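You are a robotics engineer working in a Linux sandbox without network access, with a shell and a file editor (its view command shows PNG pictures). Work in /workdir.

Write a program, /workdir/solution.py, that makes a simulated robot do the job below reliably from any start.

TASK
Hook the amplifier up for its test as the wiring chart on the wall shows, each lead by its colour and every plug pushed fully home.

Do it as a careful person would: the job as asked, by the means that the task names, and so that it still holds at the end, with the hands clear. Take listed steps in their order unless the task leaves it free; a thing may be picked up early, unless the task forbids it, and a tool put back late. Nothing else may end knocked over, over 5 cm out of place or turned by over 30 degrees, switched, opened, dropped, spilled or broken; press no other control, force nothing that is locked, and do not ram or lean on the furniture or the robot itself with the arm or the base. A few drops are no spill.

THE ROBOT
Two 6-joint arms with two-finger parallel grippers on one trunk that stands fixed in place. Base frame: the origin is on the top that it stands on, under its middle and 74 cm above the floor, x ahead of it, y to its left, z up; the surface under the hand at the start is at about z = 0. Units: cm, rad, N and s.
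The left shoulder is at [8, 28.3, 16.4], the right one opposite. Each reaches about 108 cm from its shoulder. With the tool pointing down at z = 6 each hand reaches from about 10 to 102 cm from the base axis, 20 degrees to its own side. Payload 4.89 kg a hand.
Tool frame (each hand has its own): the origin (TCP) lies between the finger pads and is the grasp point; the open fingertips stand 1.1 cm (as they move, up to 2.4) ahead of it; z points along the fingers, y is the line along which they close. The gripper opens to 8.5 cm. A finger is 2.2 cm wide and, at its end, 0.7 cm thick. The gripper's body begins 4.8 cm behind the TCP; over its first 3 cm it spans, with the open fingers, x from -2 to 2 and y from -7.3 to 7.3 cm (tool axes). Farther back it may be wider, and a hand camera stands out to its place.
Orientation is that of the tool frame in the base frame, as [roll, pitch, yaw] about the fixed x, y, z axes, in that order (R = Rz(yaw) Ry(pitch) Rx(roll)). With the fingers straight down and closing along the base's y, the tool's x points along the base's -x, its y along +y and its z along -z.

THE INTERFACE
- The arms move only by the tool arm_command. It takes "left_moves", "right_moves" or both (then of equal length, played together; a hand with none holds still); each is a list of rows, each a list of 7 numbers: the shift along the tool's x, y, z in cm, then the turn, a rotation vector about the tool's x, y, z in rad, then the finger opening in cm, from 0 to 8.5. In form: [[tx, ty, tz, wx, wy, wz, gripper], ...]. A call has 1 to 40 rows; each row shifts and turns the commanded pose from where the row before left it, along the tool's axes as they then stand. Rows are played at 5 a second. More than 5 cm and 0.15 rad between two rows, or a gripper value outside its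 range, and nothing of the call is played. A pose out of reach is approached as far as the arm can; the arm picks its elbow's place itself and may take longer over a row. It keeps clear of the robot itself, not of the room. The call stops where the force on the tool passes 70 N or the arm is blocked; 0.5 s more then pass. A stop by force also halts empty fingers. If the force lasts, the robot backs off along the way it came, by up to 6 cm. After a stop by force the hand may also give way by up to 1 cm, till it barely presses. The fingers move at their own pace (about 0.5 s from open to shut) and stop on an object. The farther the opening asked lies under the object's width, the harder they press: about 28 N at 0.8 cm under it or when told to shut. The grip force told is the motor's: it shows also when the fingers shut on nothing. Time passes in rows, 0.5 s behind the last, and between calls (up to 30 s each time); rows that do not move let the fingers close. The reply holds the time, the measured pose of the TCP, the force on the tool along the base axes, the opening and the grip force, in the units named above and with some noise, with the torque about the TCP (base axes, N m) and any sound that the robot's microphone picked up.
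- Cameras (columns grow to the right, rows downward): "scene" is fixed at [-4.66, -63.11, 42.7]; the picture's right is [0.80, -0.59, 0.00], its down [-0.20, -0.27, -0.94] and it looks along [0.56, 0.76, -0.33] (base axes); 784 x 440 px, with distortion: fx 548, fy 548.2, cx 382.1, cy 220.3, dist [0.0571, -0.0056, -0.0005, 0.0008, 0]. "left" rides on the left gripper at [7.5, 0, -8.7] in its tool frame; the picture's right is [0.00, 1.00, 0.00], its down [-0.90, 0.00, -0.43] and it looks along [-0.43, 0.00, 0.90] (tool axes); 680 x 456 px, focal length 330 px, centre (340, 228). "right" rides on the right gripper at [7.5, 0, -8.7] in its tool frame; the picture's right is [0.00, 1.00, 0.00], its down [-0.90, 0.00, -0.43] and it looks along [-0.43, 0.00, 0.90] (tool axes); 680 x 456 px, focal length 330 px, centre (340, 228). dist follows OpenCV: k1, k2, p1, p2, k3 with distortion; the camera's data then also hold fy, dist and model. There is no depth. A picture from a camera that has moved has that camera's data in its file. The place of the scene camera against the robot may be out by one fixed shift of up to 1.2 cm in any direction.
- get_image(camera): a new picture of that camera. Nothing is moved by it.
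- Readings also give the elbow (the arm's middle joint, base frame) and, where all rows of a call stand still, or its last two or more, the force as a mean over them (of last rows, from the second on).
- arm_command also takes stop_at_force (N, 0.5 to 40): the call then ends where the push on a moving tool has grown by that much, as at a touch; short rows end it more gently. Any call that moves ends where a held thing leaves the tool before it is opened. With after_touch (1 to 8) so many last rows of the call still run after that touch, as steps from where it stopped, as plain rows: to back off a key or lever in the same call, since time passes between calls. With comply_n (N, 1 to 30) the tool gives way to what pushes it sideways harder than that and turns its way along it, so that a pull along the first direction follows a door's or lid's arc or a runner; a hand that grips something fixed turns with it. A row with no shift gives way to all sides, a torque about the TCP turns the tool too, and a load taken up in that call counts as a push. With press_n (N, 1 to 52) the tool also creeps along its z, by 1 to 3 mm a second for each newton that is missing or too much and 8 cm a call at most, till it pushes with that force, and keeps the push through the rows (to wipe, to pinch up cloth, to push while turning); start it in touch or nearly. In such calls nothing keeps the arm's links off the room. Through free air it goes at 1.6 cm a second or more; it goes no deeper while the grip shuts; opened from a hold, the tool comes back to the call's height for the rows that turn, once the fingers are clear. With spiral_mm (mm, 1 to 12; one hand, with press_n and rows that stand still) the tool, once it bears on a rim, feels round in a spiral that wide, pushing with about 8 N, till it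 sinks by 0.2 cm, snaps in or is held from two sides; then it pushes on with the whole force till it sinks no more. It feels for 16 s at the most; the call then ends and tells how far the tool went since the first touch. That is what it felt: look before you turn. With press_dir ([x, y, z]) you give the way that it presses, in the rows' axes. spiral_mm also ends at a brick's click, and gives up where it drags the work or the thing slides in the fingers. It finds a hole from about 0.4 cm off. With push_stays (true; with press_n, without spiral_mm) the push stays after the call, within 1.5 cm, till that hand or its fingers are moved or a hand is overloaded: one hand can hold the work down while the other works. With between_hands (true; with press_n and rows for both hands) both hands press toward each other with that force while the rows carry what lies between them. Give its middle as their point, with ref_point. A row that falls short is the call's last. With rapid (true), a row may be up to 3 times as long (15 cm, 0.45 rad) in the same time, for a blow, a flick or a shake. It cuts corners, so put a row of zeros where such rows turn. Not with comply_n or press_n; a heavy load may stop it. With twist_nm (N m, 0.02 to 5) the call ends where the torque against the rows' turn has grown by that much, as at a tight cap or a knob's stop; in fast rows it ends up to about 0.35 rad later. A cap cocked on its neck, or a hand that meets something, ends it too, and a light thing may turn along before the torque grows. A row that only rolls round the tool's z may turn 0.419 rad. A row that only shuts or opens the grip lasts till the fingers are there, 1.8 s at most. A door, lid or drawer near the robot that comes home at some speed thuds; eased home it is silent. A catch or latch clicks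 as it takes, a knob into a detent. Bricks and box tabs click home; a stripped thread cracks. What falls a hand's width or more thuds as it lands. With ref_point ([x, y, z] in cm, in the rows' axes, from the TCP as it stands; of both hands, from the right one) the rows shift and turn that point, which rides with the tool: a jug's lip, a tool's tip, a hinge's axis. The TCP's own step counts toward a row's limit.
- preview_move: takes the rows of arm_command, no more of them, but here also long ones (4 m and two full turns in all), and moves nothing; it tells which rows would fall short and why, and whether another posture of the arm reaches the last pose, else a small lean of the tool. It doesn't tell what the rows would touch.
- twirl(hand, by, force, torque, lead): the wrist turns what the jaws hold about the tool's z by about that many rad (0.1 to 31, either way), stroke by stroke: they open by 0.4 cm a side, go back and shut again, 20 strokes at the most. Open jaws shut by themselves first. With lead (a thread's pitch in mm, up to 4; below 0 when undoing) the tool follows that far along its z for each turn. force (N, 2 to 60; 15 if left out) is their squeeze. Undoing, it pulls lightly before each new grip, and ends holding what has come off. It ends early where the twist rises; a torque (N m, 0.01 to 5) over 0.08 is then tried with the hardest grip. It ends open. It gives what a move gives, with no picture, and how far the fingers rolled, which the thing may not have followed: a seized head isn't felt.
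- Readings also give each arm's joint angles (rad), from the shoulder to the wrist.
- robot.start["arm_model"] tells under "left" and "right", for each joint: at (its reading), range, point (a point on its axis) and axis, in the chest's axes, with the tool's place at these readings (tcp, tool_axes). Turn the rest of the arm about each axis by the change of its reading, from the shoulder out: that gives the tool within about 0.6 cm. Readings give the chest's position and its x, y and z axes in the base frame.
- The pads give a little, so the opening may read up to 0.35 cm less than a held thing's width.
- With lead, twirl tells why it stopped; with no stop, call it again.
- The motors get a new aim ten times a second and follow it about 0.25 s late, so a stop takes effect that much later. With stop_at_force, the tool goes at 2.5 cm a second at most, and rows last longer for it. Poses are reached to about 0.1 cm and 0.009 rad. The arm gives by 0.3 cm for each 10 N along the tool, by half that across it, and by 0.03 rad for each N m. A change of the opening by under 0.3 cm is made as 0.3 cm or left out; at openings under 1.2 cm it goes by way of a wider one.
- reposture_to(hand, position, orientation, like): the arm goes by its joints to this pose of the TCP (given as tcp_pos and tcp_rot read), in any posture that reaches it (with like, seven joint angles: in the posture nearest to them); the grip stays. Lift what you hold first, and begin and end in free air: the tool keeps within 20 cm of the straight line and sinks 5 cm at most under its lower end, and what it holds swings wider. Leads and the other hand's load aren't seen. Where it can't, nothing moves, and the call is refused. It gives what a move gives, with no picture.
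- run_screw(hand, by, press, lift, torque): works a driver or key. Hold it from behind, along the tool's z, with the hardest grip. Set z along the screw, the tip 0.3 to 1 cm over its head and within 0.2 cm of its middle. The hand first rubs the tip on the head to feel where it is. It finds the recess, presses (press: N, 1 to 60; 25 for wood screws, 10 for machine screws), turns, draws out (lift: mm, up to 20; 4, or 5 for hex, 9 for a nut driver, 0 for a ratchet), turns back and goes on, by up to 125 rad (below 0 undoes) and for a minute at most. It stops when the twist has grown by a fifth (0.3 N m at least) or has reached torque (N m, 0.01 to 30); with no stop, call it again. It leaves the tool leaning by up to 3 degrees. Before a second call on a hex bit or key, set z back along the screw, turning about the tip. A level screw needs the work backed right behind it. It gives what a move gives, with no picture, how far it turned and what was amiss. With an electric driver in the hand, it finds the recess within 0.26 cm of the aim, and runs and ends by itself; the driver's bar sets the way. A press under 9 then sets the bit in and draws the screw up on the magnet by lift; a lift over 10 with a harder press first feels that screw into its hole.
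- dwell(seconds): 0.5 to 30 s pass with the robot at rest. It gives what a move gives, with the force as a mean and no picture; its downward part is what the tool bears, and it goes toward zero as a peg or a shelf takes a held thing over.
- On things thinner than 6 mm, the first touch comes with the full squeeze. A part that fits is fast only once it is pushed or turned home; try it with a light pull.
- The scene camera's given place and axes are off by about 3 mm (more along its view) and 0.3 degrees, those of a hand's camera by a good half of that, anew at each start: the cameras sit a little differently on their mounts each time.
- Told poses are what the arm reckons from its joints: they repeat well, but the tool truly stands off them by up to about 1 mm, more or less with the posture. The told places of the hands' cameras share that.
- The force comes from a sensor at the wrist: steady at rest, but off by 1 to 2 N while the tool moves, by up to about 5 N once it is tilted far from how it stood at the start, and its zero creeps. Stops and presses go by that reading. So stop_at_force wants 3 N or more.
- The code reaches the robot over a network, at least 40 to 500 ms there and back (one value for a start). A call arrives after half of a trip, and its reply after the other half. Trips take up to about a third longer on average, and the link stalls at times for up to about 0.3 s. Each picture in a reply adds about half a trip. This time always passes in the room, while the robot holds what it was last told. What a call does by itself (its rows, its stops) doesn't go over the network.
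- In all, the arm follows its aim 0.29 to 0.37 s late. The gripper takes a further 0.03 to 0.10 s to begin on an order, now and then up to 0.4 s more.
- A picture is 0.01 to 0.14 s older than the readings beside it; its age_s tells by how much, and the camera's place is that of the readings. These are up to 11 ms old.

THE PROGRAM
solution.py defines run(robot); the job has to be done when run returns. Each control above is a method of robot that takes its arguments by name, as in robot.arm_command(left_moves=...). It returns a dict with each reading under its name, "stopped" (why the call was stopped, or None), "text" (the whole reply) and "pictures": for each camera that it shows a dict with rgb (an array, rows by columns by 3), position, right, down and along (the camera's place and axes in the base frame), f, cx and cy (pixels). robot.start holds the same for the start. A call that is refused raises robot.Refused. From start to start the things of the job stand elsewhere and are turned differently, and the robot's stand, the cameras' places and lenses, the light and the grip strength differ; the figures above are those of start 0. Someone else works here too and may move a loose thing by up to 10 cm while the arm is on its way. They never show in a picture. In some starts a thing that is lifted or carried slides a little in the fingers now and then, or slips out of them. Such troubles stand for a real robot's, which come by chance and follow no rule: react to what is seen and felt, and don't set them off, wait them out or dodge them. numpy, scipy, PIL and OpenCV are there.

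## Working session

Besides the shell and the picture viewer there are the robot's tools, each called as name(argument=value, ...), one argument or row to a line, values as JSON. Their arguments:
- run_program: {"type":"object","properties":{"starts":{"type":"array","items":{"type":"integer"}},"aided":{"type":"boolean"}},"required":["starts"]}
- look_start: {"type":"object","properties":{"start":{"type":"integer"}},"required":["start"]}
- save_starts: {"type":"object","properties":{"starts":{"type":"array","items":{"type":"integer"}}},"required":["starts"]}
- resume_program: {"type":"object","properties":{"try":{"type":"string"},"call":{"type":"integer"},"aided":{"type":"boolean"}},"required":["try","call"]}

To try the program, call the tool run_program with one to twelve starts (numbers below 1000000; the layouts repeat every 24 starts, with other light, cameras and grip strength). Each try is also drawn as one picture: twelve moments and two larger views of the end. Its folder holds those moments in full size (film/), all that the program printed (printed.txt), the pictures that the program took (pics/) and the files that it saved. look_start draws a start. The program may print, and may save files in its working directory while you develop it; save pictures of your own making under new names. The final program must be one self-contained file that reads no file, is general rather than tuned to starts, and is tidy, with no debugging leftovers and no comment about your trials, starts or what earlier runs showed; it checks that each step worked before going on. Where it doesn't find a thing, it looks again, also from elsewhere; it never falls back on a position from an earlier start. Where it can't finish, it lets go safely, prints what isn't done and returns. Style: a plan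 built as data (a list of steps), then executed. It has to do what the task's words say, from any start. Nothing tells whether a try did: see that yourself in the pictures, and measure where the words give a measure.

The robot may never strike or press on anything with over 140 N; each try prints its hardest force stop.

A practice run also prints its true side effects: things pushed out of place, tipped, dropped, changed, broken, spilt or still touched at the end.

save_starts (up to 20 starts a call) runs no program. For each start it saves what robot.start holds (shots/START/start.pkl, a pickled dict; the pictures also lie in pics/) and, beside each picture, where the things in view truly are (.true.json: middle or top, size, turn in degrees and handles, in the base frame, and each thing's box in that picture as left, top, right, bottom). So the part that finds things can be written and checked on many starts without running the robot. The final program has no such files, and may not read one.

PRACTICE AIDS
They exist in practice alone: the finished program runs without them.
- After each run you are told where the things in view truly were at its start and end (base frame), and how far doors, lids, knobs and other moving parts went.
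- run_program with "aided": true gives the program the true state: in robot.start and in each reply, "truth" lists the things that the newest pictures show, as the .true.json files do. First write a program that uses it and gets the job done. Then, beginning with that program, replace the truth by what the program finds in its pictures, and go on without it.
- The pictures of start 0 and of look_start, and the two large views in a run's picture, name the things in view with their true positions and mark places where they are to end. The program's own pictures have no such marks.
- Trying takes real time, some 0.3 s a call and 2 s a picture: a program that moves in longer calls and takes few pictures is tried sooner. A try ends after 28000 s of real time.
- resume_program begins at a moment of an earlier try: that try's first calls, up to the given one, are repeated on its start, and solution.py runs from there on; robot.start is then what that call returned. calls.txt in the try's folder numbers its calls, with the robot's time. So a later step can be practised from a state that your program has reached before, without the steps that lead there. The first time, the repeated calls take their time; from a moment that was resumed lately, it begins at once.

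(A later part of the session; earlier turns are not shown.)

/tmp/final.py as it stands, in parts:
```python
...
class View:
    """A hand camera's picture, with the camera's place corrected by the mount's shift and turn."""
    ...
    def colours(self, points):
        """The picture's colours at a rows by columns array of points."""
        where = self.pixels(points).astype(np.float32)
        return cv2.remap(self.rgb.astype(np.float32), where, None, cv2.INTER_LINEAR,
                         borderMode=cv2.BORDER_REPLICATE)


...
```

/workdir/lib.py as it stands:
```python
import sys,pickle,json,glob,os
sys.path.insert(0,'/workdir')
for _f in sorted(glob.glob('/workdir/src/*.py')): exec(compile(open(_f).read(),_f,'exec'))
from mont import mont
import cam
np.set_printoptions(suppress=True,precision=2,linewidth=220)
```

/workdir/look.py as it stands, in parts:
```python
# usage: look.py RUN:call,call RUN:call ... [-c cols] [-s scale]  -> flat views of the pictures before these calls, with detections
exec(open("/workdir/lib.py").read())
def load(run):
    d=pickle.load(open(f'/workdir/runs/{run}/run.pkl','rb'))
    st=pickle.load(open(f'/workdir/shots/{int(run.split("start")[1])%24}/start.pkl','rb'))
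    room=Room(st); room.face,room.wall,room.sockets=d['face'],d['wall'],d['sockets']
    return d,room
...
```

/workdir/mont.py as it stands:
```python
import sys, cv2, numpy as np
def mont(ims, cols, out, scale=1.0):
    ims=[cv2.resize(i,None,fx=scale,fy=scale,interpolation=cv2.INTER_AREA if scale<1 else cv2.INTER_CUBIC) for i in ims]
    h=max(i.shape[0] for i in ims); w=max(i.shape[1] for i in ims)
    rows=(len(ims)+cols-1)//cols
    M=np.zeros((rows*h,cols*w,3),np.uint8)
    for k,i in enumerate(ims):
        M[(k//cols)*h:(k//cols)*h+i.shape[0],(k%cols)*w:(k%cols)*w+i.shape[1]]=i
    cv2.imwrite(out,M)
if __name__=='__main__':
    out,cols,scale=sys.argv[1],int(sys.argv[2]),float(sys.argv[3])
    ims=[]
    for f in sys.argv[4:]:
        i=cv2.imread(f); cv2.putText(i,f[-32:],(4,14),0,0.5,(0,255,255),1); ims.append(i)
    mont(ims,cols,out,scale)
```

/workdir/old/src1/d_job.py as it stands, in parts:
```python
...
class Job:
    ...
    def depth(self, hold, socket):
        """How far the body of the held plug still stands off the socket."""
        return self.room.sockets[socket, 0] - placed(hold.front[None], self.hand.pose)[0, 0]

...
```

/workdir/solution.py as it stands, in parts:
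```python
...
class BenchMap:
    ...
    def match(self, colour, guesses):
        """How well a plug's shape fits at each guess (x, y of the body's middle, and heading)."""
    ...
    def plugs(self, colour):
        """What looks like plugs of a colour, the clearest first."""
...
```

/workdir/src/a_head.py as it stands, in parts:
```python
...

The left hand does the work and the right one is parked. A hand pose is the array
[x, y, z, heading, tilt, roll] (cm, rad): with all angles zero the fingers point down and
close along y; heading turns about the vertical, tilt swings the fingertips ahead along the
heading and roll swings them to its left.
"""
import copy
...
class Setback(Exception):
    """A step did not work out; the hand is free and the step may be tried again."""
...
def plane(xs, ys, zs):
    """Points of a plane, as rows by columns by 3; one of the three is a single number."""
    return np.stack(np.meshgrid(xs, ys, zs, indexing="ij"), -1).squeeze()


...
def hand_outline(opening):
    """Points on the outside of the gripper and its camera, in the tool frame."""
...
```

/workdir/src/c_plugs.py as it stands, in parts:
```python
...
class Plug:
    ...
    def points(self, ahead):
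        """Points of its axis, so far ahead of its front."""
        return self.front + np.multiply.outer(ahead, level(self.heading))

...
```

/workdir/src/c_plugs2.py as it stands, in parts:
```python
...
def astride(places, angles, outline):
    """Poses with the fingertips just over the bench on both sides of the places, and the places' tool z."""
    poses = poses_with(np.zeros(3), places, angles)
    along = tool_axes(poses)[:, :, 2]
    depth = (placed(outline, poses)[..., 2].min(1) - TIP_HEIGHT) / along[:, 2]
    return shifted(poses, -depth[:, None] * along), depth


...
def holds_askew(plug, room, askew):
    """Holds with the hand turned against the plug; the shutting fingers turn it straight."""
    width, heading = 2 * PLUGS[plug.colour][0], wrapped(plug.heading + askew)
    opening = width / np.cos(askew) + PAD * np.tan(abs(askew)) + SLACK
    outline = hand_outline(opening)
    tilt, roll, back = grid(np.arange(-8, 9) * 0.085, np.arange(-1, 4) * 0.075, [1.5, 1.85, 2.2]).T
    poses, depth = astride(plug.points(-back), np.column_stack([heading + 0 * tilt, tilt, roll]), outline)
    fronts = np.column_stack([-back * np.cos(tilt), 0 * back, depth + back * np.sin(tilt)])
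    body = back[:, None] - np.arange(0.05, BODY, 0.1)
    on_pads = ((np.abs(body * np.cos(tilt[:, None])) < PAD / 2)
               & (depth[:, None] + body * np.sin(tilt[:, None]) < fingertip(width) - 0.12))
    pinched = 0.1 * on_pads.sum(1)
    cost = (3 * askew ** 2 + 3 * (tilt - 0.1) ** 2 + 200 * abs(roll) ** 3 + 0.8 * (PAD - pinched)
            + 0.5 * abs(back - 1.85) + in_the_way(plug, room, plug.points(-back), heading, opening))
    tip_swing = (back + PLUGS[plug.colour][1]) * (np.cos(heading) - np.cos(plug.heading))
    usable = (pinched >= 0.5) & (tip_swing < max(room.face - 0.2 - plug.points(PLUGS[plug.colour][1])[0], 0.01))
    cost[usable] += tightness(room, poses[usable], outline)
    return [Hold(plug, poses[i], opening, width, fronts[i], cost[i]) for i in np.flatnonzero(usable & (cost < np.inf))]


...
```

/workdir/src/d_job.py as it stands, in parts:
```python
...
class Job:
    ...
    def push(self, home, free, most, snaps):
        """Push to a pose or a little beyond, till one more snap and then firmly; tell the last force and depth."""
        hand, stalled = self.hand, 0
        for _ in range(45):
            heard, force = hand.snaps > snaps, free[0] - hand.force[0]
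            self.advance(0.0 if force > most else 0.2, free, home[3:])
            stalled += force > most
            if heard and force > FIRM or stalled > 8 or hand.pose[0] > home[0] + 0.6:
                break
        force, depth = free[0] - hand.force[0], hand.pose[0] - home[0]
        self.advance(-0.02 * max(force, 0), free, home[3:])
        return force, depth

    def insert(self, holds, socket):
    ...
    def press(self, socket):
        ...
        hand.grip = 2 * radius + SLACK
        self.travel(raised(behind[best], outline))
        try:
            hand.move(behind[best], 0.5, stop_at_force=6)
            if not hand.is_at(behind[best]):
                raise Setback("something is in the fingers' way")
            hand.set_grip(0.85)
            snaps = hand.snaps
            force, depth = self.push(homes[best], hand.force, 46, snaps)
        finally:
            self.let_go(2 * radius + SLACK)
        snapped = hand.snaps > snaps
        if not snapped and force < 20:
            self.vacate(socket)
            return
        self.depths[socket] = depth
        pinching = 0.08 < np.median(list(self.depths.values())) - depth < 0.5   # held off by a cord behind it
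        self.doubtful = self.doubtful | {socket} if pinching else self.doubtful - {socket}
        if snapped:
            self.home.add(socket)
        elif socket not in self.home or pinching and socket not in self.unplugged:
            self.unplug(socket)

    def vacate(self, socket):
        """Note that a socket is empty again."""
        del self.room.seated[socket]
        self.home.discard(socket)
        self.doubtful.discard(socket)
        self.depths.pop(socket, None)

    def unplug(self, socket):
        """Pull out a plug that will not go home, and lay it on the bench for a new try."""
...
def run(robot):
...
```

View /workdir/v/t.png

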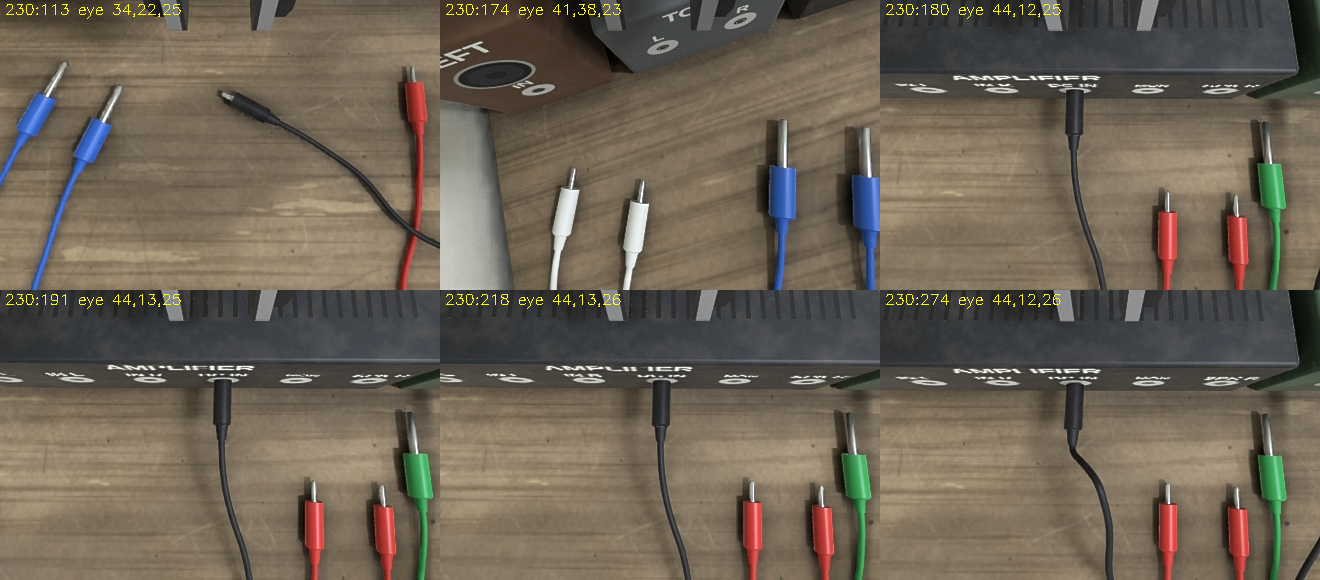

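```bash
cd /workdir; python - <<'E'
p='src/d_job.py'; s=open(p).read()
def rep(a,b):
    global s
    assert s.count(a)==1,(s.count(a),a)
    s=s.replace(a,b)
rep('''tell the last force and depth."""
        hand, stalled = self.hand, 0
''','''tell the peak force and depth."""
        hand, stalled, peak = self.hand, 0, 0.0
''')
rep("""            stalled += force > most
""","""            stalled, peak = stalled + (force > most), max(peak, force)
""")
rep("""        return force, depth
""","""        return peak, depth
""")
rep("""            force, depth = self.push(homes[best], hand.force, 46, snaps)
""","""            peak, depth = self.push(homes[best], hand.force, 46, snaps)
""")
rep("""        snapped = hand.snaps > snaps
        if not snapped and force < 20:
            self.vacate(socket)
            return
        self.depths[socket] = depth
        pinching = 0.08 < np.median(list(self.depths.values())) - depth < 0.5   # held off by a cord behind it
        self.doubtful = self.doubtful | {socket} if pinching else self.doubtful - {socket}
        if snapped:
            self.home.add(socket)
        elif socket not in self.home or pinching and socket not in self.unplugged:
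            self.unplug(socket)
""","""        if hand.snaps > snaps or peak > 15:
            self.judge(socket, hand.snaps > snaps, depth)
        else:
            self.vacate(socket)

    def judge(self, socket, snapped, depth):
        \"\"\"Tell from a press whether the plug is home, and pull it out if it cannot get there.\"\"\"
        if snapped:
            self.home.add(socket)
        if socket in self.home and depth > 0.5:
            raise Setback("the fingers slid past the plug")
        self.depths[socket] = depth
        pinching = 0.08 < np.median(list(self.depths.values())) - depth < 0.5   # held off by a cord behind it
        self.doubtful = self.doubtful | {socket} if pinching else self.doubtful - {socket}
        if socket not in self.home or pinching and not snapped and socket not in self.unplugged:
            self.unplug(socket)
""")
open(p,'w').write(s)
p='src/c_plugs2.py'; s=open(p).read()
rep("""    poses, depth = astride(plug.points(-back), np.column_stack([heading + 0 * tilt, tilt, roll]), outline)
""","""    poses, depth = astride(plug.points(-back), np.column_stack([heading + 0 * tilt, tilt, roll]),
                           np.vstack([outline, hand_outline(width)]))
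""")
open(p,'w').write(s)
E
awk 'length>120' src/*.py; cat decide.py | head -30; cat cmp2.py | head -40
```

```text
# usage: decide.py RUN:call ... -> the best option of each kind at the logged 'take' after that picture
exec(open('/workdir/look.py').read().split("if __name__")[0])
import re,types
CH=['blue','white','red','blue','white','red','black','yellow','green','black','yellow','green']
def state(run,call):
    d,room=load(run); last=None
    for l in open(f'/workdir/runs/{run}/log.txt'):
        m=re.match(r'\s+\[(\d+)\]',l)
        if m and int(m[1])>call: break
        if l.startswith('take insert'): last=int(l.split()[2])
        if l.startswith('!!'): last=None
        if l.startswith('prof') and last is not None: room.seated[last]=CH[last]
    job=Job.__new__(Job); job.room,job.chart,job.loose,job.misses,job.mount,job.fruitless=room,CH,[],[],d['mount'],0
    n,p,_=pic(d,call); job.look_at=lambda *a:View(p,d['mount'])
    return job,job.scan([0,0],26,0.3)
def hs(h): return 'none' if not h else f'{h[0].cost:.1f} at {h[0].take[:2].round(1)} {np.degrees(h[0].take[3:5]).round()} to {h[0].leave[:2].round(1)}'
if __name__=='__main__':
  for a in sys.argv[1:]:
    run,call=a.split(':'); job,b=state(run,int(call)); room=job.room
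    l=[l for l in open(f'/workdir/runs/{run}/log.txt') if l.startswith('take') and f'[{call}]' in l][0]
    col,x,y=re.search(r'(\w+)\((\S+?),(\S+?),',l).groups()
    plug=min(job.plugs_of(col),key=lambda p:np.hypot(p.front[0]-float(x),p.front[1]-float(y))); sock=job.free_sockets(col)[0]
    holds=holds_on(plug,room); un=partial(job.unwelcome,plug,[])
    print(a[9:],l.split()[1],col,'%.2f course %d'%(plug.score,len(plug.course)),'| direct',hs(into_socket(holds,room,sock))[:4],'| aside',hs(onto_bench(holds,room,un))[:4],'| drag',hs(by_the_cord(plug,room,un)))
import pickle,numpy as np
R=pickle.load(open('/workdir/v/cmp.pkl','rb')); same=[]
for run,n,(a,b) in R:
    for u,v,tag in ((a,b,'gone'),(b,a,'new')):
        for p in u:
            m=[q for q in v if q[0]==p[0] and np.hypot(p[1]-q[1],p[2]-q[2])<1]
            if p[4]>0.42 and (not m or m[0][4]<=0.42): print(tag,run[4:],n,p[0],np.round(p[1:],2),[round(q[4],2) for q in m])
            elif m and tag=='gone' and p[4]>0.42: same.append(np.subtract(m[0][1:],p[1:]))
same=np.array(same); print(len(same),np.percentile(same,[1,10,50,90,99],axis=0).round(2))
```

```bash
cd /workdir; python - <<'E'
p='src/a_head.py'; s=open(p).read()
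a='''The left hand does the work and the right one is parked. A hand pose is the array
[x, y, z, heading, tilt, roll] (cm, rad): with all angles zero the fingers point down and
close along y; heading turns about the vertical, tilt swings the fingertips ahead along the
heading and roll swings them to its left.
'''
b='''The right arm is parked and the left one does the work. Its camera finds the sockets, reads the
chart and finds the loose plugs. Lead by lead, each plug is taken and pushed in till it snaps.
Then all are looked over from above, and any that may not be home is pressed or plugged anew.

A hand pose is the array [x, y, z, heading, tilt, roll] (cm, rad): with all angles zero the
fingers point down and close along y; heading turns about the vertical, tilt swings the
fingertips ahead along the heading and roll swings them to its left.
'''
assert a in s; open(p,'w').write(s.replace(a,b))
p='src/b_see.py'; s=open(p).read(); open(p,'w').write(s.rstrip('\n')+'\n')
E
python decide.py 035_start182:306 035_start183:283 035_start183:100; grep -h "take.*\[\(283\|100\)\]" runs/035_start183/log.txt | cut -c1-110
cat src/*.py > solution.py; python - <<'E'
import ast,re,collections
s=open('/workdir/solution.py').read(); t=ast.parse(s)
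print('lines',s.count('\n'),'long',[i for i,l in enumerate(s.split('\n'),1) if len(l)>120],'triple blank',[s[:m.start()].count('\n') for m in re.finditer(r'\n\n\n\n',s)])
L=s.split('\n')
print('spacing',[i+1 for i,l in enumerate(L) if re.match(r'(def|class|@|# ---)',l) and not (L[i-1]=='' and (L[i-2]=='' or L[i-2].startswith('# ---')) or L[i-1].startswith('@'))])
words=collections.Counter(re.findall(r'[A-Za-z_]\w*',s))
names={n.name for n in ast.walk(t) if isinstance(n,(ast.FunctionDef,ast.ClassDef))}|{n.id for n in ast.walk(t) if isinstance(n,ast.Name)}|{n.attr for n in ast.walk(t) if isinstance(n,ast.Attribute) and isinstance(n.ctx,ast.Store)}|{a.asname or a.name for n in ast.walk(t) if isinstance(n,(ast.Import,ast.ImportFrom)) for a in n.names}
import builtins
print('once',[n for n in names if words[n]==1 and not hasattr(builtins,n)])
for f in ast.walk(t):
    if isinstance(f,ast.FunctionDef):
        st={n.id for n in ast.walk(f) if isinstance(n,ast.Name) and isinstance(n.ctx,ast.Store)}|{a.arg for a in f.args.args}
        ld={n.id for n in ast.walk(f) if isinstance(n,ast.Name) and isinstance(n.ctx,ast.Load)}
        if st-ld-{'_','self'}: print(f.name,st-ld)
print(re.findall(r'open\(|pickle|truth|print\(',s))
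exec(compile(s,'s','exec'),{'__name__':'builtins'})
E
mkdir -p old/src_036; cp src/*.py old/src_036/; cp solution.py old/final_036.py
```

```text
182:306 aside white 0.79 course 29 | direct 16.1 | aside 3.8  | drag 16.8 at [31.8 46.9] [106.  23.] to [29.5 48.8]
183:283 insert white 0.83 course 29 | direct 2.6  | aside 3.9  | drag 9.4 at [30.  42.4] [27.  0.] to [29.1 39.6]
183:100 insert black 0.72 course 26 | direct 6.2  | aside 5.1  | drag 6.4 at [18.4 13.4] [-16. -11.] to [13.6  8.3]
take insert 9 [100] black(30.4,14.2,2;0.72) cost 6.0 clut 0.69 ang [48. 19.  0.] at [28.4 13.7] to [40.3 -3.7]
take insert 4 [283] white(37.8,45.6,18;0.83) cost 2.4 clut 0.04 ang [40. 15.  4.] at [35.7 44.5] to [39.9 22.9
lines 1448 long [] triple blank []
spacing []
once ['run']
['print(', 'print(', 'print(', 'print(']
```

run_program(
  starts=[276,277,278,279,280,281,282,283,284,285,286,287],
)

```text
start 276: the program ran to its end; ended at 1622 s after 832 calls; force stops 0; side effects: none; picture: runs/036_start276/film.png
truly, at the start (base frame, cm): blue patch lead middle [24.4, 21.5, 0.3]; blue plug middle [32.9, 28.9, 0.8], turned 111.0 degrees; blue plug middle [36.9, 25.3, 0.8], turned 118.0 degrees; white patch lead middle [25.2, 46.9, 0.3]; white plug middle [36.5, 48.9, 0.6], turned 88.0 degrees; white plug middle [36.3, 44.1, 0.6], turned 88.0 degrees; red patch lead middle [18.3, 12.6, 0.3]; red plug middle [29.3, 10.7, 0.6], turned 70.0 degrees; red plug middle [28.1, 6.4, 0.6], turned 68.0 degrees; black patch lead middle [22.0, 18.1, 0.6]; black plug middle [33.9, 19.8, 0.7], turned 89.0 degrees; black plug middle [31.8, 14.8, 0.6], turned 90.0 degrees; yellow patch lead middle [23.9, -21.1, 0.3]; yellow plug middle [32.7, -13.8, 0.6], turned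 117.0 degrees; yellow plug middle [34.9, -18.1, 0.6], turned 117.0 degrees; green patch lead middle [23.1, -10.0, 0.3]
truly, at the end (base frame, cm): blue patch lead middle [31.1, 38.0, 2.1]; blue plug middle [42.0, 47.7, 4.0], turned 90.0 degrees; blue plug middle [42.0, 27.5, 4.0], turned 90.0 degrees; white patch lead middle [32.8, 29.9, 3.0]; white plug middle [41.2, 39.3, 4.0], turned 90.0 degrees; white plug middle [41.1, 22.7, 4.0], turned 90.0 degrees; red patch lead middle [32.8, 22.1, 3.3]; red plug middle [41.2, 34.3, 4.0], turned 91.0 degrees; red plug middle [41.2, 17.9, 4.0], turned 90.0 degrees; black patch lead middle [30.7, 5.1, 2.0]; black plug middle [41.0, 13.1, 4.0], turned 90.0 degrees; black plug middle [41.0, -3.9, 4.0], turned 90.0 degrees; yellow patch lead middle [31.3, -2.2, 2.0]; yellow plug middle [41.2, 8.3, 4.0], turned 90.0 degrees; yellow plug middle [41.2, -12.9, 4.0], turned 90.0 degrees; green patch lead middle [32.2, -9.2, 2.2]
connect blue - the lead could not be carried there
All six leads are connected and every plug is home.

start 277: the program ran to its end; ended at 1155 s after 516 calls; force stops 0; side effects: none; picture: runs/036_start277/film.png
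truly, at the start (base frame, cm): blue patch lead middle [23.8, 41.5, 0.3]; blue plug middle [34.9, 46.5, 0.8], turned 103.0 degrees; blue plug middle [36.0, 41.8, 0.8], turned 103.0 degrees; white patch lead middle [25.3, 54.0, 0.3]; white plug middle [36.2, 57.5, 0.6], turned 96.0 degrees; white plug middle [36.6, 52.7, 0.6], turned 96.0 degrees; red patch lead middle [18.5, 20.2, 0.3]; red plug middle [29.3, 23.8, 0.6], turned 97.0 degrees; red plug middle [29.9, 19.0, 0.6], turned 97.0 degrees; black patch lead middle [25.5, 27.4, 0.3]; black plug middle [35.2, 31.2, 0.6], turned 113.0 degrees; black plug middle [37.1, 26.9, 0.6], turned 113.0 degrees; yellow patch lead middle [16.8, -3.1, 0.3]; yellow plug middle [28.2, -2.4, 0.6], turned 81.0 degrees; yellow plug middle [27.5, -7.1, 0.6], turned 81.0 degrees; green patch lead middle [18.6, 5.0, 0.3]
truly, at the end (base frame, cm): blue patch lead middle [31.1, 47.5, 2.0]; blue plug middle [42.0, 57.7, 4.0], turned 90.0 degrees; blue plug middle [42.0, 37.5, 4.0], turned 90.0 degrees; white patch lead middle [30.7, 41.2, 1.8]; white plug middle [41.2, 49.3, 4.0], turned 90.0 degrees; white plug middle [41.2, 32.7, 4.0], turned 90.0 degrees; red patch lead middle [30.8, 35.1, 2.1]; red plug middle [41.2, 44.3, 4.0], turned 90.0 degrees; red plug middle [41.2, 27.9, 4.0], turned 90.0 degrees; black patch lead middle [32.6, 18.6, 2.7]; black plug middle [41.0, 23.1, 4.0], turned 90.0 degrees; black plug middle [41.0, 6.1, 4.0], turned 89.0 degrees; yellow patch lead middle [31.3, 7.9, 2.1]; yellow plug middle [41.2, 18.3, 4.0], turned 90.0 degrees; yellow plug middle [41.2, -2.9, 4.0], turned 90.0 degrees; green patch lead middle [32.3, 0.8, 1.9]
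All six leads are connected and every plug is home.

start 278: the program ran to its end; ended at 1048 s after 520 calls; force stops 0; side effects: none; picture: runs/036_start278/film.png
truly, at the start (base frame, cm): blue patch lead middle [26.1, 37.2, 0.3]; blue plug middle [38.1, 34.8, 0.8], turned 67.0 degrees; blue plug middle [36.2, 30.4, 0.8], turned 67.0 degrees; white patch lead middle [30.2, 50.5, 1.8]; white plug middle [40.0, 48.9, 0.6], turned 64.0 degrees; white plug middle [37.9, 44.5, 0.6], turned 64.0 degrees; red patch lead middle [27.0, 5.0, 0.3]; red plug middle [38.3, 6.8, 0.6], turned 87.0 degrees; red plug middle [38.0, 2.0, 0.6], turned 87.0 degrees; black patch lead middle [25.3, 22.6, 0.3]; black plug middle [36.3, 20.4, 0.6], turned 66.0 degrees; black plug middle [34.3, 16.1, 0.6], turned 66.0 degrees; yellow patch lead middle [29.9, -15.3, 0.3]; yellow plug middle [41.3, -15.2, 0.6], turned 78.0 degrees; yellow plug middle [40.3, -19.9, 0.6], turned 78.0 degrees; green patch lead middle [27.2, -6.4, 0.3]
truly, at the end (base frame, cm): blue patch lead middle [36.2, 37.5, 3.6]; blue plug middle [47.0, 47.7, 4.0], turned 90.0 degrees; white patch lead middle [37.4, 31.0, 2.7]; red patch lead middle [35.9, 24.6, 2.0]; black patch lead middle [35.7, 5.0, 2.0]; black plug middle [46.0, -3.9, 4.0], turned 90.0 degrees; yellow patch lead middle [36.2, -2.4, 2.1]; yellow plug middle [46.2, -12.9, 4.0], turned 90.0 degrees; green patch lead middle [37.2, -9.1, 2.2]; green plug middle [47.0, -22.3, 4.0], turned 90.0 degrees; supply leaflet middle [65.0, -72.5, 22.1], turned -90.0 degrees
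All six leads are connected and every plug is home.

start 279: the program ran to its end; ended at 1232 s after 570 calls; force stops 0; side effects: none; picture: runs/036_start279/film.png
truly, at the start (base frame, cm): blue patch lead middle [24.0, 29.2, 0.3]; blue plug middle [35.9, 32.0, 0.8], turned 92.0 degrees; blue plug middle [36.0, 27.2, 0.8], turned 92.0 degrees; white patch lead middle [25.3, 43.9, 0.3]; white plug middle [35.1, 49.6, 0.6], turned 108.0 degrees; white plug middle [36.6, 45.1, 0.6], turned 108.0 degrees; red patch lead middle [23.4, 11.9, 0.4]; red plug middle [34.2, 13.6, 0.6], turned 86.0 degrees; red plug middle [34.8, 9.1, 0.6], turned 86.0 degrees; black patch lead middle [26.7, 18.9, 0.4]; black plug middle [37.5, 22.0, 0.6], turned 94.0 degrees; black plug middle [37.8, 17.3, 0.6], turned 94.0 degrees; yellow patch lead middle [23.2, -24.2, 0.3]; yellow plug middle [31.1, -15.9, 0.6], turned 124.0 degrees; yellow plug middle [33.8, -19.9, 0.6], turned 124.0 degrees; green patch lead middle [19.9, -7.0, 0.3]
truly, at the end (base frame, cm): blue patch lead middle [31.1, 37.2, 2.1]; blue plug middle [42.0, 47.7, 4.0], turned 90.0 degrees; blue plug middle [42.0, 27.5, 4.0], turned 90.0 degrees; white patch lead middle [30.7, 31.8, 1.9]; white plug middle [41.2, 39.3, 4.0], turned 90.0 degrees; white plug middle [41.2, 22.7, 4.0], turned 90.0 degrees; red patch lead middle [30.7, 25.8, 2.0]; red plug middle [41.2, 34.3, 4.0], turned 90.0 degrees; red plug middle [41.2, 17.9, 3.9], turned 90.0 degrees; black patch lead middle [33.4, 8.6, 3.0]; black plug middle [41.0, 13.1, 4.0], turned 90.0 degrees; black plug middle [41.0, -3.9, 4.0], turned 90.0 degrees; yellow patch lead middle [31.2, -2.3, 1.9]; yellow plug middle [41.2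, 8.3, 4.0], turned 90.0 degrees; yellow plug middle [41.2, -12.9, 4.0], turned 89.0 degrees; green patch lead middle [32.1, -9.2, 2.3]
connect black - something is in the fingers' way
All six leads are connected and every plug is home.

start 280: the program ran to its end; ended at 1228 s after 539 calls; force stops 0; side effects: none; picture: runs/036_start280/film.png
truly, at the start (base frame, cm): blue patch lead middle [22.0, 34.9, 0.3]; blue plug middle [35.3, 35.2, 0.8], turned 85.0 degrees; blue plug middle [32.2, 30.6, 0.8], turned 82.0 degrees; white patch lead middle [24.5, 49.6, 0.3]; white plug middle [35.5, 52.3, 0.6], turned 91.0 degrees; white plug middle [35.6, 47.5, 0.6], turned 91.0 degrees; red patch lead middle [27.7, 15.4, 0.4]; red plug middle [38.3, 16.2, 0.6], turned 78.0 degrees; red plug middle [39.1, 10.9, 0.6], turned 78.0 degrees; black patch lead middle [27.9, 23.6, 0.3]; black plug middle [40.5, 25.2, 0.6], turned 89.0 degrees; black plug middle [36.9, 20.6, 0.6], turned 93.0 degrees; yellow patch lead middle [16.0, -3.0, 0.4]; yellow plug middle [27.3, -0.8, 0.6], turned 89.0 degrees; yellow plug middle [27.1, -5.8, 0.6], turned 88.0 degrees; green patch lead middle [25.3, 1.8, 0.3]
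truly, at the end (base frame, cm): blue plug middle [47.0, 32.5, 4.0], turned 90.0 degrees; white plug middle [46.2, 27.7, 4.0], turned 89.0 degrees; red plug middle [46.2, 22.9, 4.0], turned 90.0 degrees; black patch lead middle [38.0, 13.7, 2.8]; black plug middle [46.0, 18.1, 4.0], turned 90.0 degrees; black plug middle [46.0, 1.1, 4.0], turned 89.0 degrees; yellow patch lead middle [36.2, 2.8, 2.1]; yellow plug middle [46.2, 13.3, 4.0], turned 91.0 degrees; yellow plug middle [46.2, -7.9, 4.0], turned 90.0 degrees; green patch lead middle [37.3, -4.3, 1.9]; green plug middle [47.0, 8.5, 4.0], turned 90.0 degrees; green plug middle [47.0, -17.3, 4.0], turned 90.0 degrees; supply leaflet middle [65.0, -67.5, 22.1], turned -90.0 degrees
All six leads are connected and every plug is home.

start 281: the program ran to its end; ended at 1262 s after 609 calls; force stops 0; side effects: none; picture: runs/036_start281/film.png
truly, at the start (base frame, cm): blue patch lead middle [22.6, 33.5, 0.3]; blue plug middle [33.6, 38.9, 0.8], turned 105.0 degrees; blue plug middle [34.8, 34.2, 0.8], turned 105.0 degrees; white patch lead middle [24.5, 43.5, 0.3]; white plug middle [35.0, 48.1, 0.6], turned 101.0 degrees; white plug middle [35.9, 43.4, 0.6], turned 101.0 degrees; red patch lead middle [25.0, 7.0, 0.3]; red plug middle [34.8, 12.9, 0.6], turned 109.0 degrees; red plug middle [36.4, 8.3, 0.6], turned 109.0 degrees; black patch lead middle [29.6, 19.6, 0.3]; black plug middle [40.4, 22.6, 0.6], turned 93.0 degrees; black plug middle [40.6, 17.8, 0.6], turned 93.0 degrees; yellow patch lead middle [29.9, -7.3, 0.3]; yellow plug middle [41.0, -9.6, 0.6], turned 67.0 degrees; yellow plug middle [39.1, -14.0, 0.6], turned 66.0 degrees; green patch lead middle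 [24.3, -2.8, 0.4]
truly, at the end (base frame, cm): blue patch lead middle [36.3, 41.7, 1.9]; blue plug middle [47.0, 52.7, 4.0], turned 90.0 degrees; white patch lead middle [36.6, 38.8, 2.1]; white plug middle [46.2, 44.3, 4.0], turned 90.0 degrees; red patch lead middle [35.7, 30.1, 2.0]; black patch lead middle [36.3, 11.8, 1.9]; black plug middle [46.0, 1.1, 4.0], turned 90.0 degrees; yellow patch lead middle [37.0, 0.7, 2.3]; yellow plug middle [46.2, -7.9, 4.0], turned 90.0 degrees; green patch lead middle [37.3, -3.7, 2.2]; green plug middle [47.0, -17.3, 4.0], turned 90.0 degrees; supply leaflet middle [65.0, -67.5, 22.1], turned -90.0 degrees
All six leads are connected and every plug is home.

start 282: the program ran to its end; ended at 1151 s after 511 calls; force stops 0; side effects: none; picture: runs/036_start282/film.png
truly, at the start (base frame, cm): blue patch lead middle [29.0, 38.3, 0.3]; blue plug middle [40.7, 41.8, 0.8], turned 96.0 degrees; blue plug middle [41.1, 37.1, 0.8], turned 96.0 degrees; white patch lead middle [22.5, 49.4, 0.3]; white plug middle [33.9, 48.4, 0.6], turned 73.0 degrees; white plug middle [32.5, 43.8, 0.6], turned 73.0 degrees; red patch lead middle [26.6, 17.2, 0.3]; red plug middle [38.0, 17.8, 0.6], turned 81.0 degrees; red plug middle [37.3, 13.1, 0.6], turned 81.0 degrees; black patch lead middle [23.8, 29.1, 0.3]; black plug middle [35.0, 29.6, 0.6], turned 80.0 degrees; black plug middle [34.2, 24.8, 0.6], turned 80.0 degrees; yellow patch lead middle [30.8, -16.3, 0.3]; yellow plug middle [42.0, -13.8, 0.6], turned 90.0 degrees; yellow plug middle [42.0, -18.6, 0.6], turned 90.0 degrees; green patch lead middle [21.2, -0.6, 0.3]
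truly, at the end (base frame, cm): blue patch lead middle [36.0, 42.5, 2.2]; blue plug middle [47.0, 52.7, 4.0], turned 90.0 degrees; blue plug middle [47.0, 32.5, 4.0], turned 90.0 degrees; white patch lead middle [35.7, 36.2, 1.9]; white plug middle [46.2, 44.3, 4.0], turned 90.0 degrees; white plug middle [46.2, 27.7, 4.0], turned 90.0 degrees; red patch lead middle [35.7, 30.6, 2.0]; red plug middle [46.2, 39.3, 4.0], turned 90.0 degrees; red plug middle [46.2, 22.9, 4.0], turned 90.0 degrees; black patch lead middle [38.0, 13.7, 2.7]; black plug middle [46.0, 18.1, 4.0], turned 90.0 degrees; black plug middle [46.0, 1.1, 4.0], turned 89.0 degrees; yellow patch lead middle [36.2, 2.7, 2.0]; yellow plug middle [46.2, 13.3, 4.0], turned 90.0 degrees; yellow plug middle [46.2, -7.9, 3.9], turned 90.0 degrees; green patch lead middle [37.3, -4.2, 1.9]
All six leads are connected and every plug is home.

start 283: the program ran to its end; ended at 1153 s after 507 calls; force stops 0; side effects: none; picture: runs/036_start283/film.png
truly, at the start (base frame, cm): blue patch lead middle [27.0, 31.4, 0.6]; blue plug middle [33.4, 40.6, 0.8], turned 126.0 degrees; blue plug middle [39.3, 36.9, 0.7], turned 122.0 degrees; white patch lead middle [25.4, 50.7, 0.3]; white plug middle [36.7, 52.2, 0.6], turned 85.0 degrees; white plug middle [36.3, 47.4, 0.6], turned 85.0 degrees; red patch lead middle [27.4, 7.6, 0.3]; red plug middle [37.6, 12.7, 0.6], turned 104.0 degrees; red plug middle [38.8, 8.1, 0.6], turned 104.0 degrees; black patch lead middle [26.8, 28.5, 0.3]; black plug middle [37.5, 24.7, 0.6], turned 57.0 degrees; black plug middle [34.6, 20.7, 0.6], turned 58.0 degrees; yellow patch lead middle [30.6, -15.1, 0.3]; yellow plug middle [40.9, -10.2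, 0.6], turned 103.0 degrees; yellow plug middle [42.0, -14.9, 0.6], turned 103.0 degrees; green patch lead middle [26.1, -4.6, 0.3]
truly, at the end (base frame, cm): black patch lead middle [35.7, 10.0, 1.9]; black plug middle [46.0, 1.1, 4.0], turned 90.0 degrees; yellow patch lead middle [36.2, 2.6, 2.0]; yellow plug middle [46.2, -7.9, 4.0], turned 90.0 degrees; green patch lead middle [37.2, -4.2, 2.1]; green plug middle [47.0, -17.3, 4.0], turned 90.0 degrees; supply leaflet middle [65.0, -67.5, 22.1], turned -90.0 degrees
All six leads are connected and every plug is home.

start 284: the program ran to its end; ended at 3702 s after 1417 calls; force stops 0; side effects: none; picture: runs/036_start284/film.png
truly, at the start (base frame, cm): blue patch lead middle [23.2, 31.0, 0.5]; blue plug middle [36.3, 34.3, 0.7], turned 94.0 degrees; blue plug middle [33.9, 29.3, 0.7], turned 97.0 degrees; white patch lead middle [25.7, 40.3, 0.3]; white plug middle [36.9, 42.3, 0.6], turned 88.0 degrees; white plug middle [36.7, 37.5, 0.6], turned 88.0 degrees; red patch lead middle [17.8, 8.9, 0.3]; red plug middle [28.9, 11.8, 0.6], turned 93.0 degrees; red plug middle [29.1, 7.1, 0.6], turned 93.0 degrees; black patch lead middle [21.4, 22.7, 0.3]; black plug middle [30.8, 25.5, 0.6], turned 88.0 degrees; black plug middle [33.7, 21.3, 0.6], turned 94.0 degrees; yellow patch lead middle [21.4, -20.6, 0.3]; yellow plug middle [32.0, -16.3, 0.6], turned 100.0 degrees; yellow plug middle [32.8, -21.0, 0.6], turned 100.0 degrees; green patch lead middle [19.7, -1.7, 0.3]
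truly, at the end (base frame, cm): blue plug middle [42.0, 47.7, 4.0], turned 90.0 degrees; blue plug middle [42.0, 27.5, 4.0], turned 90.0 degrees; white patch lead middle [30.7, 31.1, 1.9]; white plug middle [41.2, 39.3, 4.0], turned 90.0 degrees; white plug middle [41.2, 22.7, 4.0], turned 90.0 degrees; red patch lead middle [30.6, 26.3, 2.1]; red plug middle [41.2, 34.3, 4.0], turned 90.0 degrees; red plug middle [41.2, 17.9, 4.0], turned 90.0 degrees; black patch lead middle [34.0, 0.8, 2.7]; black plug middle [41.0, 13.1, 4.0], turned 90.0 degrees; black plug middle [41.0, -3.9, 4.0], turned 90.0 degrees; yellow patch lead middle [32.7, -1.6, 2.5]; yellow plug middle [41.2, 8.3, 4.0], turned 90.0 degrees; yellow plug middle [41.2, -12.9, 4.0], turned 90.0 degrees; green patch lead middle [35.0, -11.3, 3.6]; green plug middle [42.0, 3.5, 4.0], turned 90.0 degrees
connect black - the lead could not be carried there
connect black - the lead could not be carried there
connect black - the lead could not be carried there
connect black - the fingers did not take a clean hold
connect black - the fingers did not take a clean hold
connect yellow - the fingers did not take a clean hold
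connect black - the lead could not be carried there
connect black - the black lead's loose end is out of reach
connect black - the lead could not be carried there
connect black - the lead could not be carried there
All six leads are connected and every plug is home.

start 285: the program ran to its end; ended at 1706 s after 651 calls; force stops 0; side effects: none; picture: runs/036_start285/film.png
truly, at the start (base frame, cm): blue patch lead middle [25.8, 31.1, 0.5]; blue plug middle [38.7, 33.2, 0.8], turned 93.0 degrees; blue plug middle [36.7, 28.5, 0.7], turned 90.0 degrees; white patch lead middle [26.6, 34.8, 0.4]; white plug middle [33.9, 43.5, 0.6], turned 126.0 degrees; white plug middle [36.8, 39.8, 0.6], turned 127.0 degrees; red patch lead middle [29.6, 1.6, 0.3]; red plug middle [39.4, 7.5, 0.6], turned 112.0 degrees; red plug middle [40.9, 2.9, 0.6], turned 108.0 degrees; black patch lead middle [23.8, 23.4, 0.3]; black plug middle [34.8, 24.6, 0.6], turned 84.0 degrees; black plug middle [34.5, 19.8, 0.6], turned 81.0 degrees; yellow patch lead middle [26.4, -21.7, 0.3]; yellow plug middle [36.3, -15.9, 0.6], turned 108.0 degrees; yellow plug middle [37.8, -20.4, 0.6], turned 108.0 degrees; green patch lead middle [19.9, -1.3, 0.4]
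truly, at the end (base frame, cm): blue patch lead middle [36.6, 36.3, 2.3]; blue plug middle [47.0, 47.7, 4.0], turned 90.0 degrees; blue plug middle [47.0, 27.5, 4.0], turned 90.0 degrees; white patch lead middle [37.0, 30.6, 2.0]; white plug middle [46.2, 39.3, 4.0], turned 90.0 degrees; white plug middle [46.2, 22.7, 4.0], turned 90.0 degrees; red patch lead middle [35.7, 25.5, 2.1]; red plug middle [46.2, 34.3, 4.0], turned 90.0 degrees; red plug middle [46.2, 17.9, 4.0], turned 90.0 degrees; black patch lead middle [35.7, 5.0, 1.9]; black plug middle [46.0, 13.1, 4.0], turned 90.0 degrees; black plug middle [46.0, -3.9, 4.0], turned 90.0 degrees; yellow patch lead middle [36.7, -3.9, 2.2]; yellow plug middle [46.2, 8.3, 4.0], turned 91.0 degrees; yellow plug middle [46.2, -12.9, 3.9], turned 90.0 degrees; green patch lead middle [37.3, -8.4, 2.4]
connect blue - the lead could not be carried there
connect blue - the pin did not find the hole
All six leads are connected and every plug is home.

start 286: the program ran to its end; ended at 1089 s after 517 calls; force stops 0; side effects: none; picture: runs/036_start286/film.png
truly, at the start (base frame, cm): blue patch lead middle [24.7, 35.2, 0.3]; blue plug middle [35.9, 40.1, 0.8], turned 102.0 degrees; blue plug middle [36.9, 35.5, 0.8], turned 102.0 degrees; white patch lead middle [21.3, 55.3, 0.3]; white plug middle [32.9, 54.1, 0.6], turned 64.0 degrees; white plug middle [30.8, 49.8, 0.6], turned 64.0 degrees; red patch lead middle [20.6, 13.3, 0.5]; red plug middle [32.0, 14.7, 0.6], turned 92.0 degrees; red plug middle [31.3, 10.7, 0.6], turned 85.0 degrees; black patch lead middle [22.2, 17.2, 0.3]; black plug middle [29.8, 24.8, 0.6], turned 121.0 degrees; black plug middle [33.2, 20.9, 0.6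], turned 119.0 degrees; yellow patch lead middle [22.5, -4.0, 0.5]; yellow plug middle [32.9, -8.5, 0.6], turned 59.0 degrees; yellow plug middle [30.4, -12.2, 0.6], turned 56.0 degrees; green patch lead middle [22.1, -1.4, 0.4]
truly, at the end (base frame, cm): blue patch lead middle [31.1, 42.5, 2.0]; blue plug middle [42.0, 52.7, 4.0], turned 90.0 degrees; blue plug middle [42.0, 32.5, 4.0], turned 90.0 degrees; white patch lead middle [30.7, 35.2, 2.0]; white plug middle [41.2, 44.3, 4.0], turned 90.0 degrees; white plug middle [41.2, 27.7, 4.0], turned 90.0 degrees; red patch lead middle [31.2, 29.6, 3.6]; red plug middle [41.2, 39.3, 4.0], turned -90.0 degrees; red plug middle [41.2, 22.9, 4.0], turned 90.0 degrees; black patch lead middle [30.7, 9.9, 2.1]; black plug middle [41.0, 18.1, 4.0], turned 90.0 degrees; black plug middle [41.0, 1.1, 4.0], turned 90.0 degrees; yellow patch lead middle [31.7, 2.6, 2.8]; yellow plug middle [41.2, -7.9, 4.0], turned -90.0 degrees; yellow plug middle [41.2, 13.3, 4.0], turned 90.0 degrees; green patch lead middle [32.4, -3.8, 2.0]
All six leads are connected and every plug is home.

start 287: the program ran to its end; ended at 1266 s after 571 calls; force stops 0; side effects: none; picture: runs/036_start287/film.png
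truly, at the start (base frame, cm): blue patch lead middle [22.9, 35.0, 0.4]; blue plug middle [35.2, 40.1, 0.8], turned 104.0 degrees; blue plug middle [34.4, 32.9, 0.8], turned 95.0 degrees; white patch lead middle [23.6, 52.5, 0.3]; white plug middle [34.7, 49.9, 0.6], turned 65.0 degrees; white plug middle [32.7, 45.6, 0.6], turned 65.0 degrees; red patch lead middle [30.8, 7.3, 0.4]; red plug middle [40.6, 13.1, 0.6], turned 109.0 degrees; red plug middle [42.2, 8.5, 0.6], turned 107.0 degrees; black patch lead middle [24.9, 26.7, 0.3]; black plug middle [36.0, 25.5, 0.6], turned 71.0 degrees; black plug middle [34.5, 20.8, 0.6], turned 70.0 degrees; yellow patch lead middle [31.7, -17.0, 0.3]; yellow plug middle [43.0, -14.9, 0.6], turned 88.0 degrees; yellow plug middle [42.8, -19.7, 0.6], turned 88.0 degrees; green patch lead middle [26.5, 5.1, 0.3]
truly, at the end (base frame, cm): blue patch lead middle [36.0, 42.4, 2.1]; blue plug middle [47.0, 52.7, 4.0], turned 90.0 degrees; blue plug middle [47.0, 32.5, 4.0], turned 90.0 degrees; white patch lead middle [35.7, 36.3, 1.9]; white plug middle [46.2, 44.3, 4.0], turned 90.0 degrees; white plug middle [46.2, 27.7, 4.0], turned 90.0 degrees; red patch lead middle [35.7, 30.4, 2.2]; red plug middle [46.1, 39.3, 4.0], turned 90.0 degrees; red plug middle [46.2, 22.9, 4.0], turned 90.0 degrees; black patch lead middle [36.1, 11.7, 2.4]; black plug middle [45.9, 18.1, 4.0], turned 90.0 degrees; black plug middle [45.9, 1.2, 4.0], turned 88.0 degrees; yellow patch lead middle [36.2, 2.8, 2.0]; yellow plug middle [46.2, 13.3, 4.0], turned 90.0 degrees; yellow plug middle [46.2, -7.9, 4.0], turned 90.0 degrees; green patch lead middle [37.5, -3.6, 2.0]
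connect red - the lead could not be carried there
All six leads are connected and every plug is home.
```

```bash
cd /workdir; cmp solution.py old/final_036.py && echo same; ls runs/036_start283; ls runs/036_start283/pics | tail -6; tail -3 runs/036_start283/calls.txt; head -c 500 runs/036_start283/pics/$(ls runs/036_start283/pics | grep json | tail -1); grep -il "thud\|blocked" runs/036*/*.txt
```

```text
same
calls.txt
film
film.png
pics
printed.txt
solution.py
554_left.json
554_left.png
557_left.json
557_left.png
560_left.json
560_left.png
505 1129.3 s get_image
506 1129.8 s preview_move
507 1152.8 s arm_command
{"position": [44.14, -22.22, 28.04], "right": [-0.0009, 1.0, 0.0016], "down": [0.9656, 0.0004, 0.26], "along": [0.26, 0.0018, -0.9656], "f": 329.5, "cx": 340.0, "cy": 228.0, "age_s": 0.026}
```

```bash
cd /workdir; cat > ends.py <<'E'
# usage: ends.py BATCH -> one strip per try: each socket cut from the last inspection pictures, laid flat at the sockets' height
exec(open("/workdir/lib.py").read())
OFF=np.array([0,8.4,13.4,20.2,25.0,29.8,34.6,39.4,44.2,51.6,60.6,70.0])
rows=[]
for r in sorted(glob.glob(f'runs/{sys.argv[1]}_start*')):
    lay=int(r.split('start')[1])%24
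    ref=[p for p in glob.glob('runs/0[123]*_start*/run.pkl') if int(p.split('start')[1].split('/')[0])%24==lay and p[5:8] in ('018','021','022','027','033','035')]
    S=pickle.load(open(sorted(ref)[-1],'rb'))['sockets']
    views=[]
    for j in sorted(glob.glob(r+'/pics/*_left.json'),key=lambda p:int(os.path.basename(p).split('_')[0]))[-8:]:
        p=json.load(open(j)); p['rgb']=cv2.imread(j[:-4]+'png')[:,:,::-1]; views.append(View(p,np.zeros(6)))
    cells=[]
    for s in S:
        ok=[v for v in views[::-1] if abs(v.eye[1]-s[1])<8.6 and abs(v.eye[0]-s[0]+3.5)<4.5 and v.eye[2]<33] or views[::-1]
        v=min(ok[:2],key=lambda v:abs(v.eye[1]-s[1]))
        im=v.colours(plane(s[0]+np.arange(1.2,-4.6,-0.045),s[1]+np.arange(2.3,-2.3,-0.045),s[2]))[:,:,::-1]
        cells.append(np.clip(im*100/np.median(v.rgb[:200]),0,255).astype(np.uint8))
    row=np.ascontiguousarray(np.hstack(cells)); cv2.putText(row,r[-3:],(2,120),0,0.5,(0,255,255),1); rows.append(row)
cv2.imwrite('v/t.png',np.vstack(rows))
E
python ends.py 036
```

```text
(no output)
```

View /workdir/v/t.png

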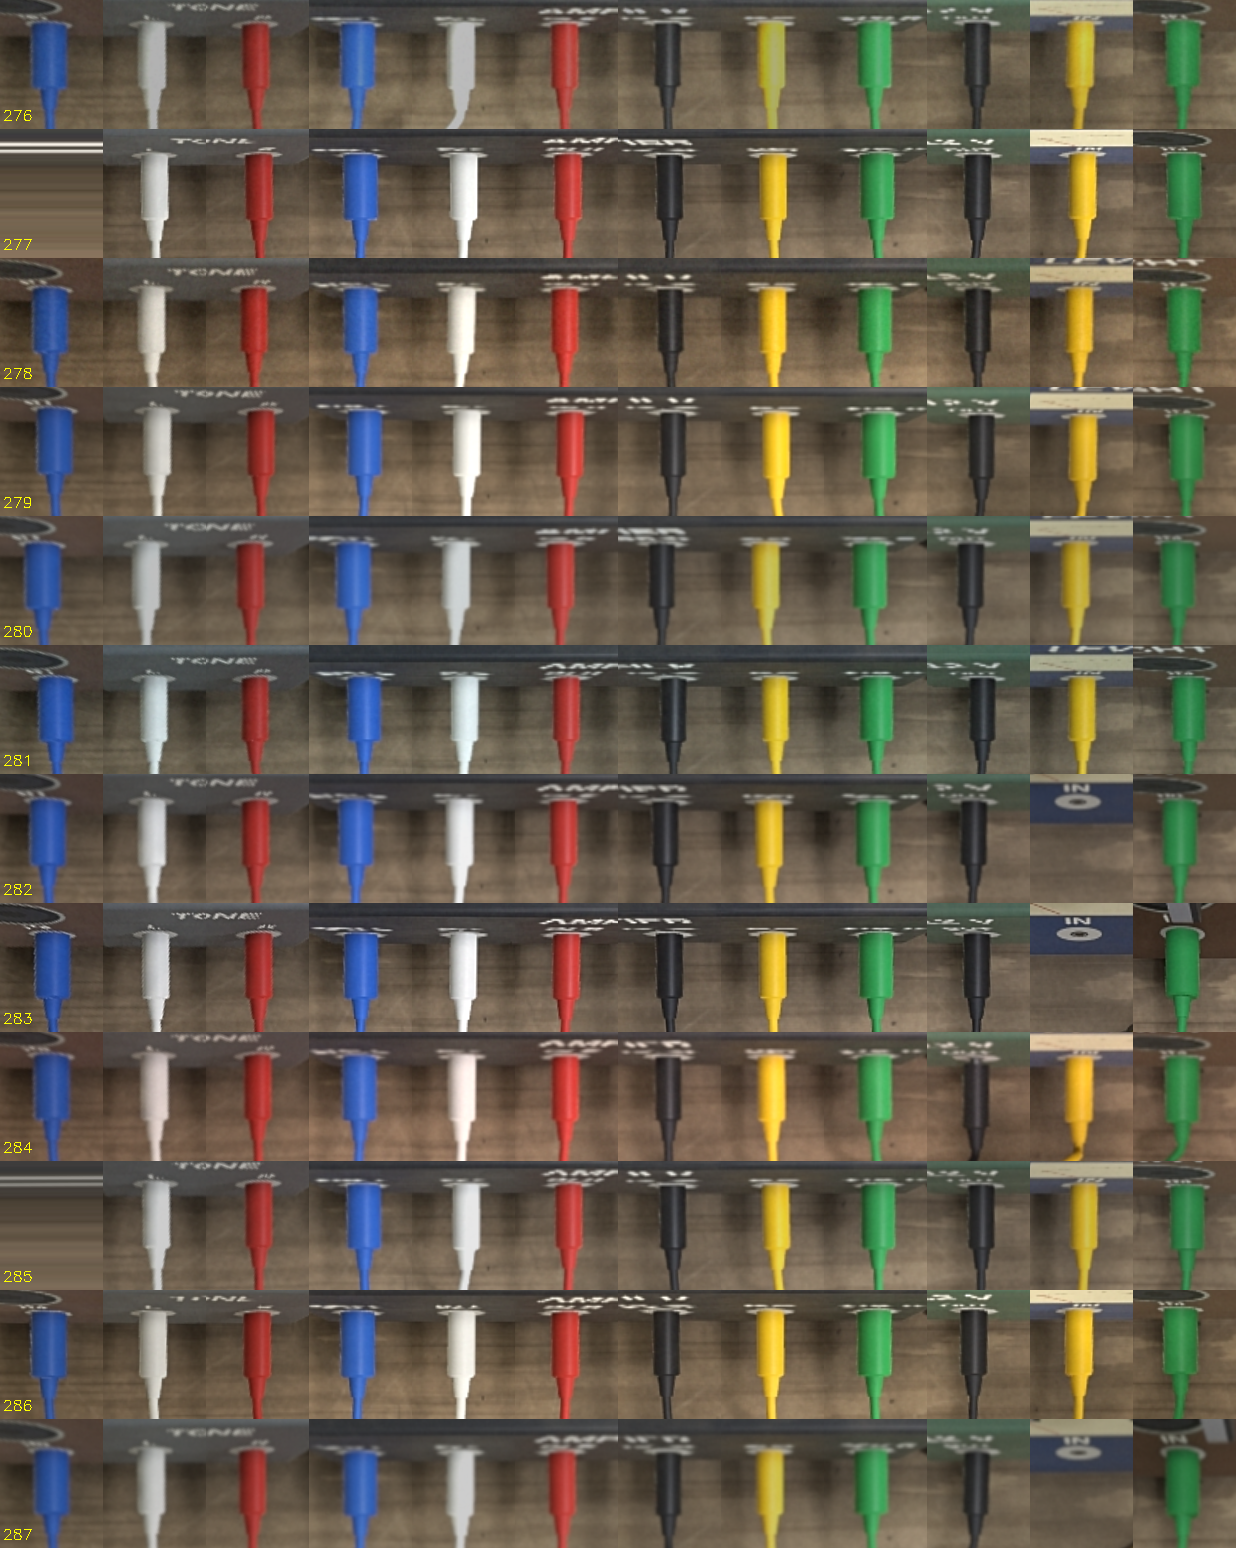

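```bash
cd /workdir; cat > seq.py <<'E'
# usage: seq.py RUN first last step -> the program's pictures
exec(open("/workdir/lib.py").read())
r=sys.argv[1]; a,b,st=map(int,sys.argv[2:5])
js=sorted(glob.glob(f'runs/{r}/pics/*_left.json'),key=lambda p:int(os.path.basename(p).split('_')[0])); print(len(js))
ims=[]
for i in range(a,min(b,len(js)),st):
    p=json.load(open(js[i])); im=cv2.imread(js[i][:-4]+'png')[:290,100:580]
    im=np.clip(im*(110/np.median(im[:200])),0,255).astype(np.uint8); im=cv2.rotate(np.ascontiguousarray(im),cv2.ROTATE_180)
    cv2.putText(im,f"{i}:{os.path.basename(js[i])[:-10]} {np.round(p['position'])}",(4,16),0,0.6,(0,255,255),2); ims.append(im)
mont(ims,5,'v/t.png',0.66)
E
python seq.py 036_start284 10 110 3
```

```text
235
```

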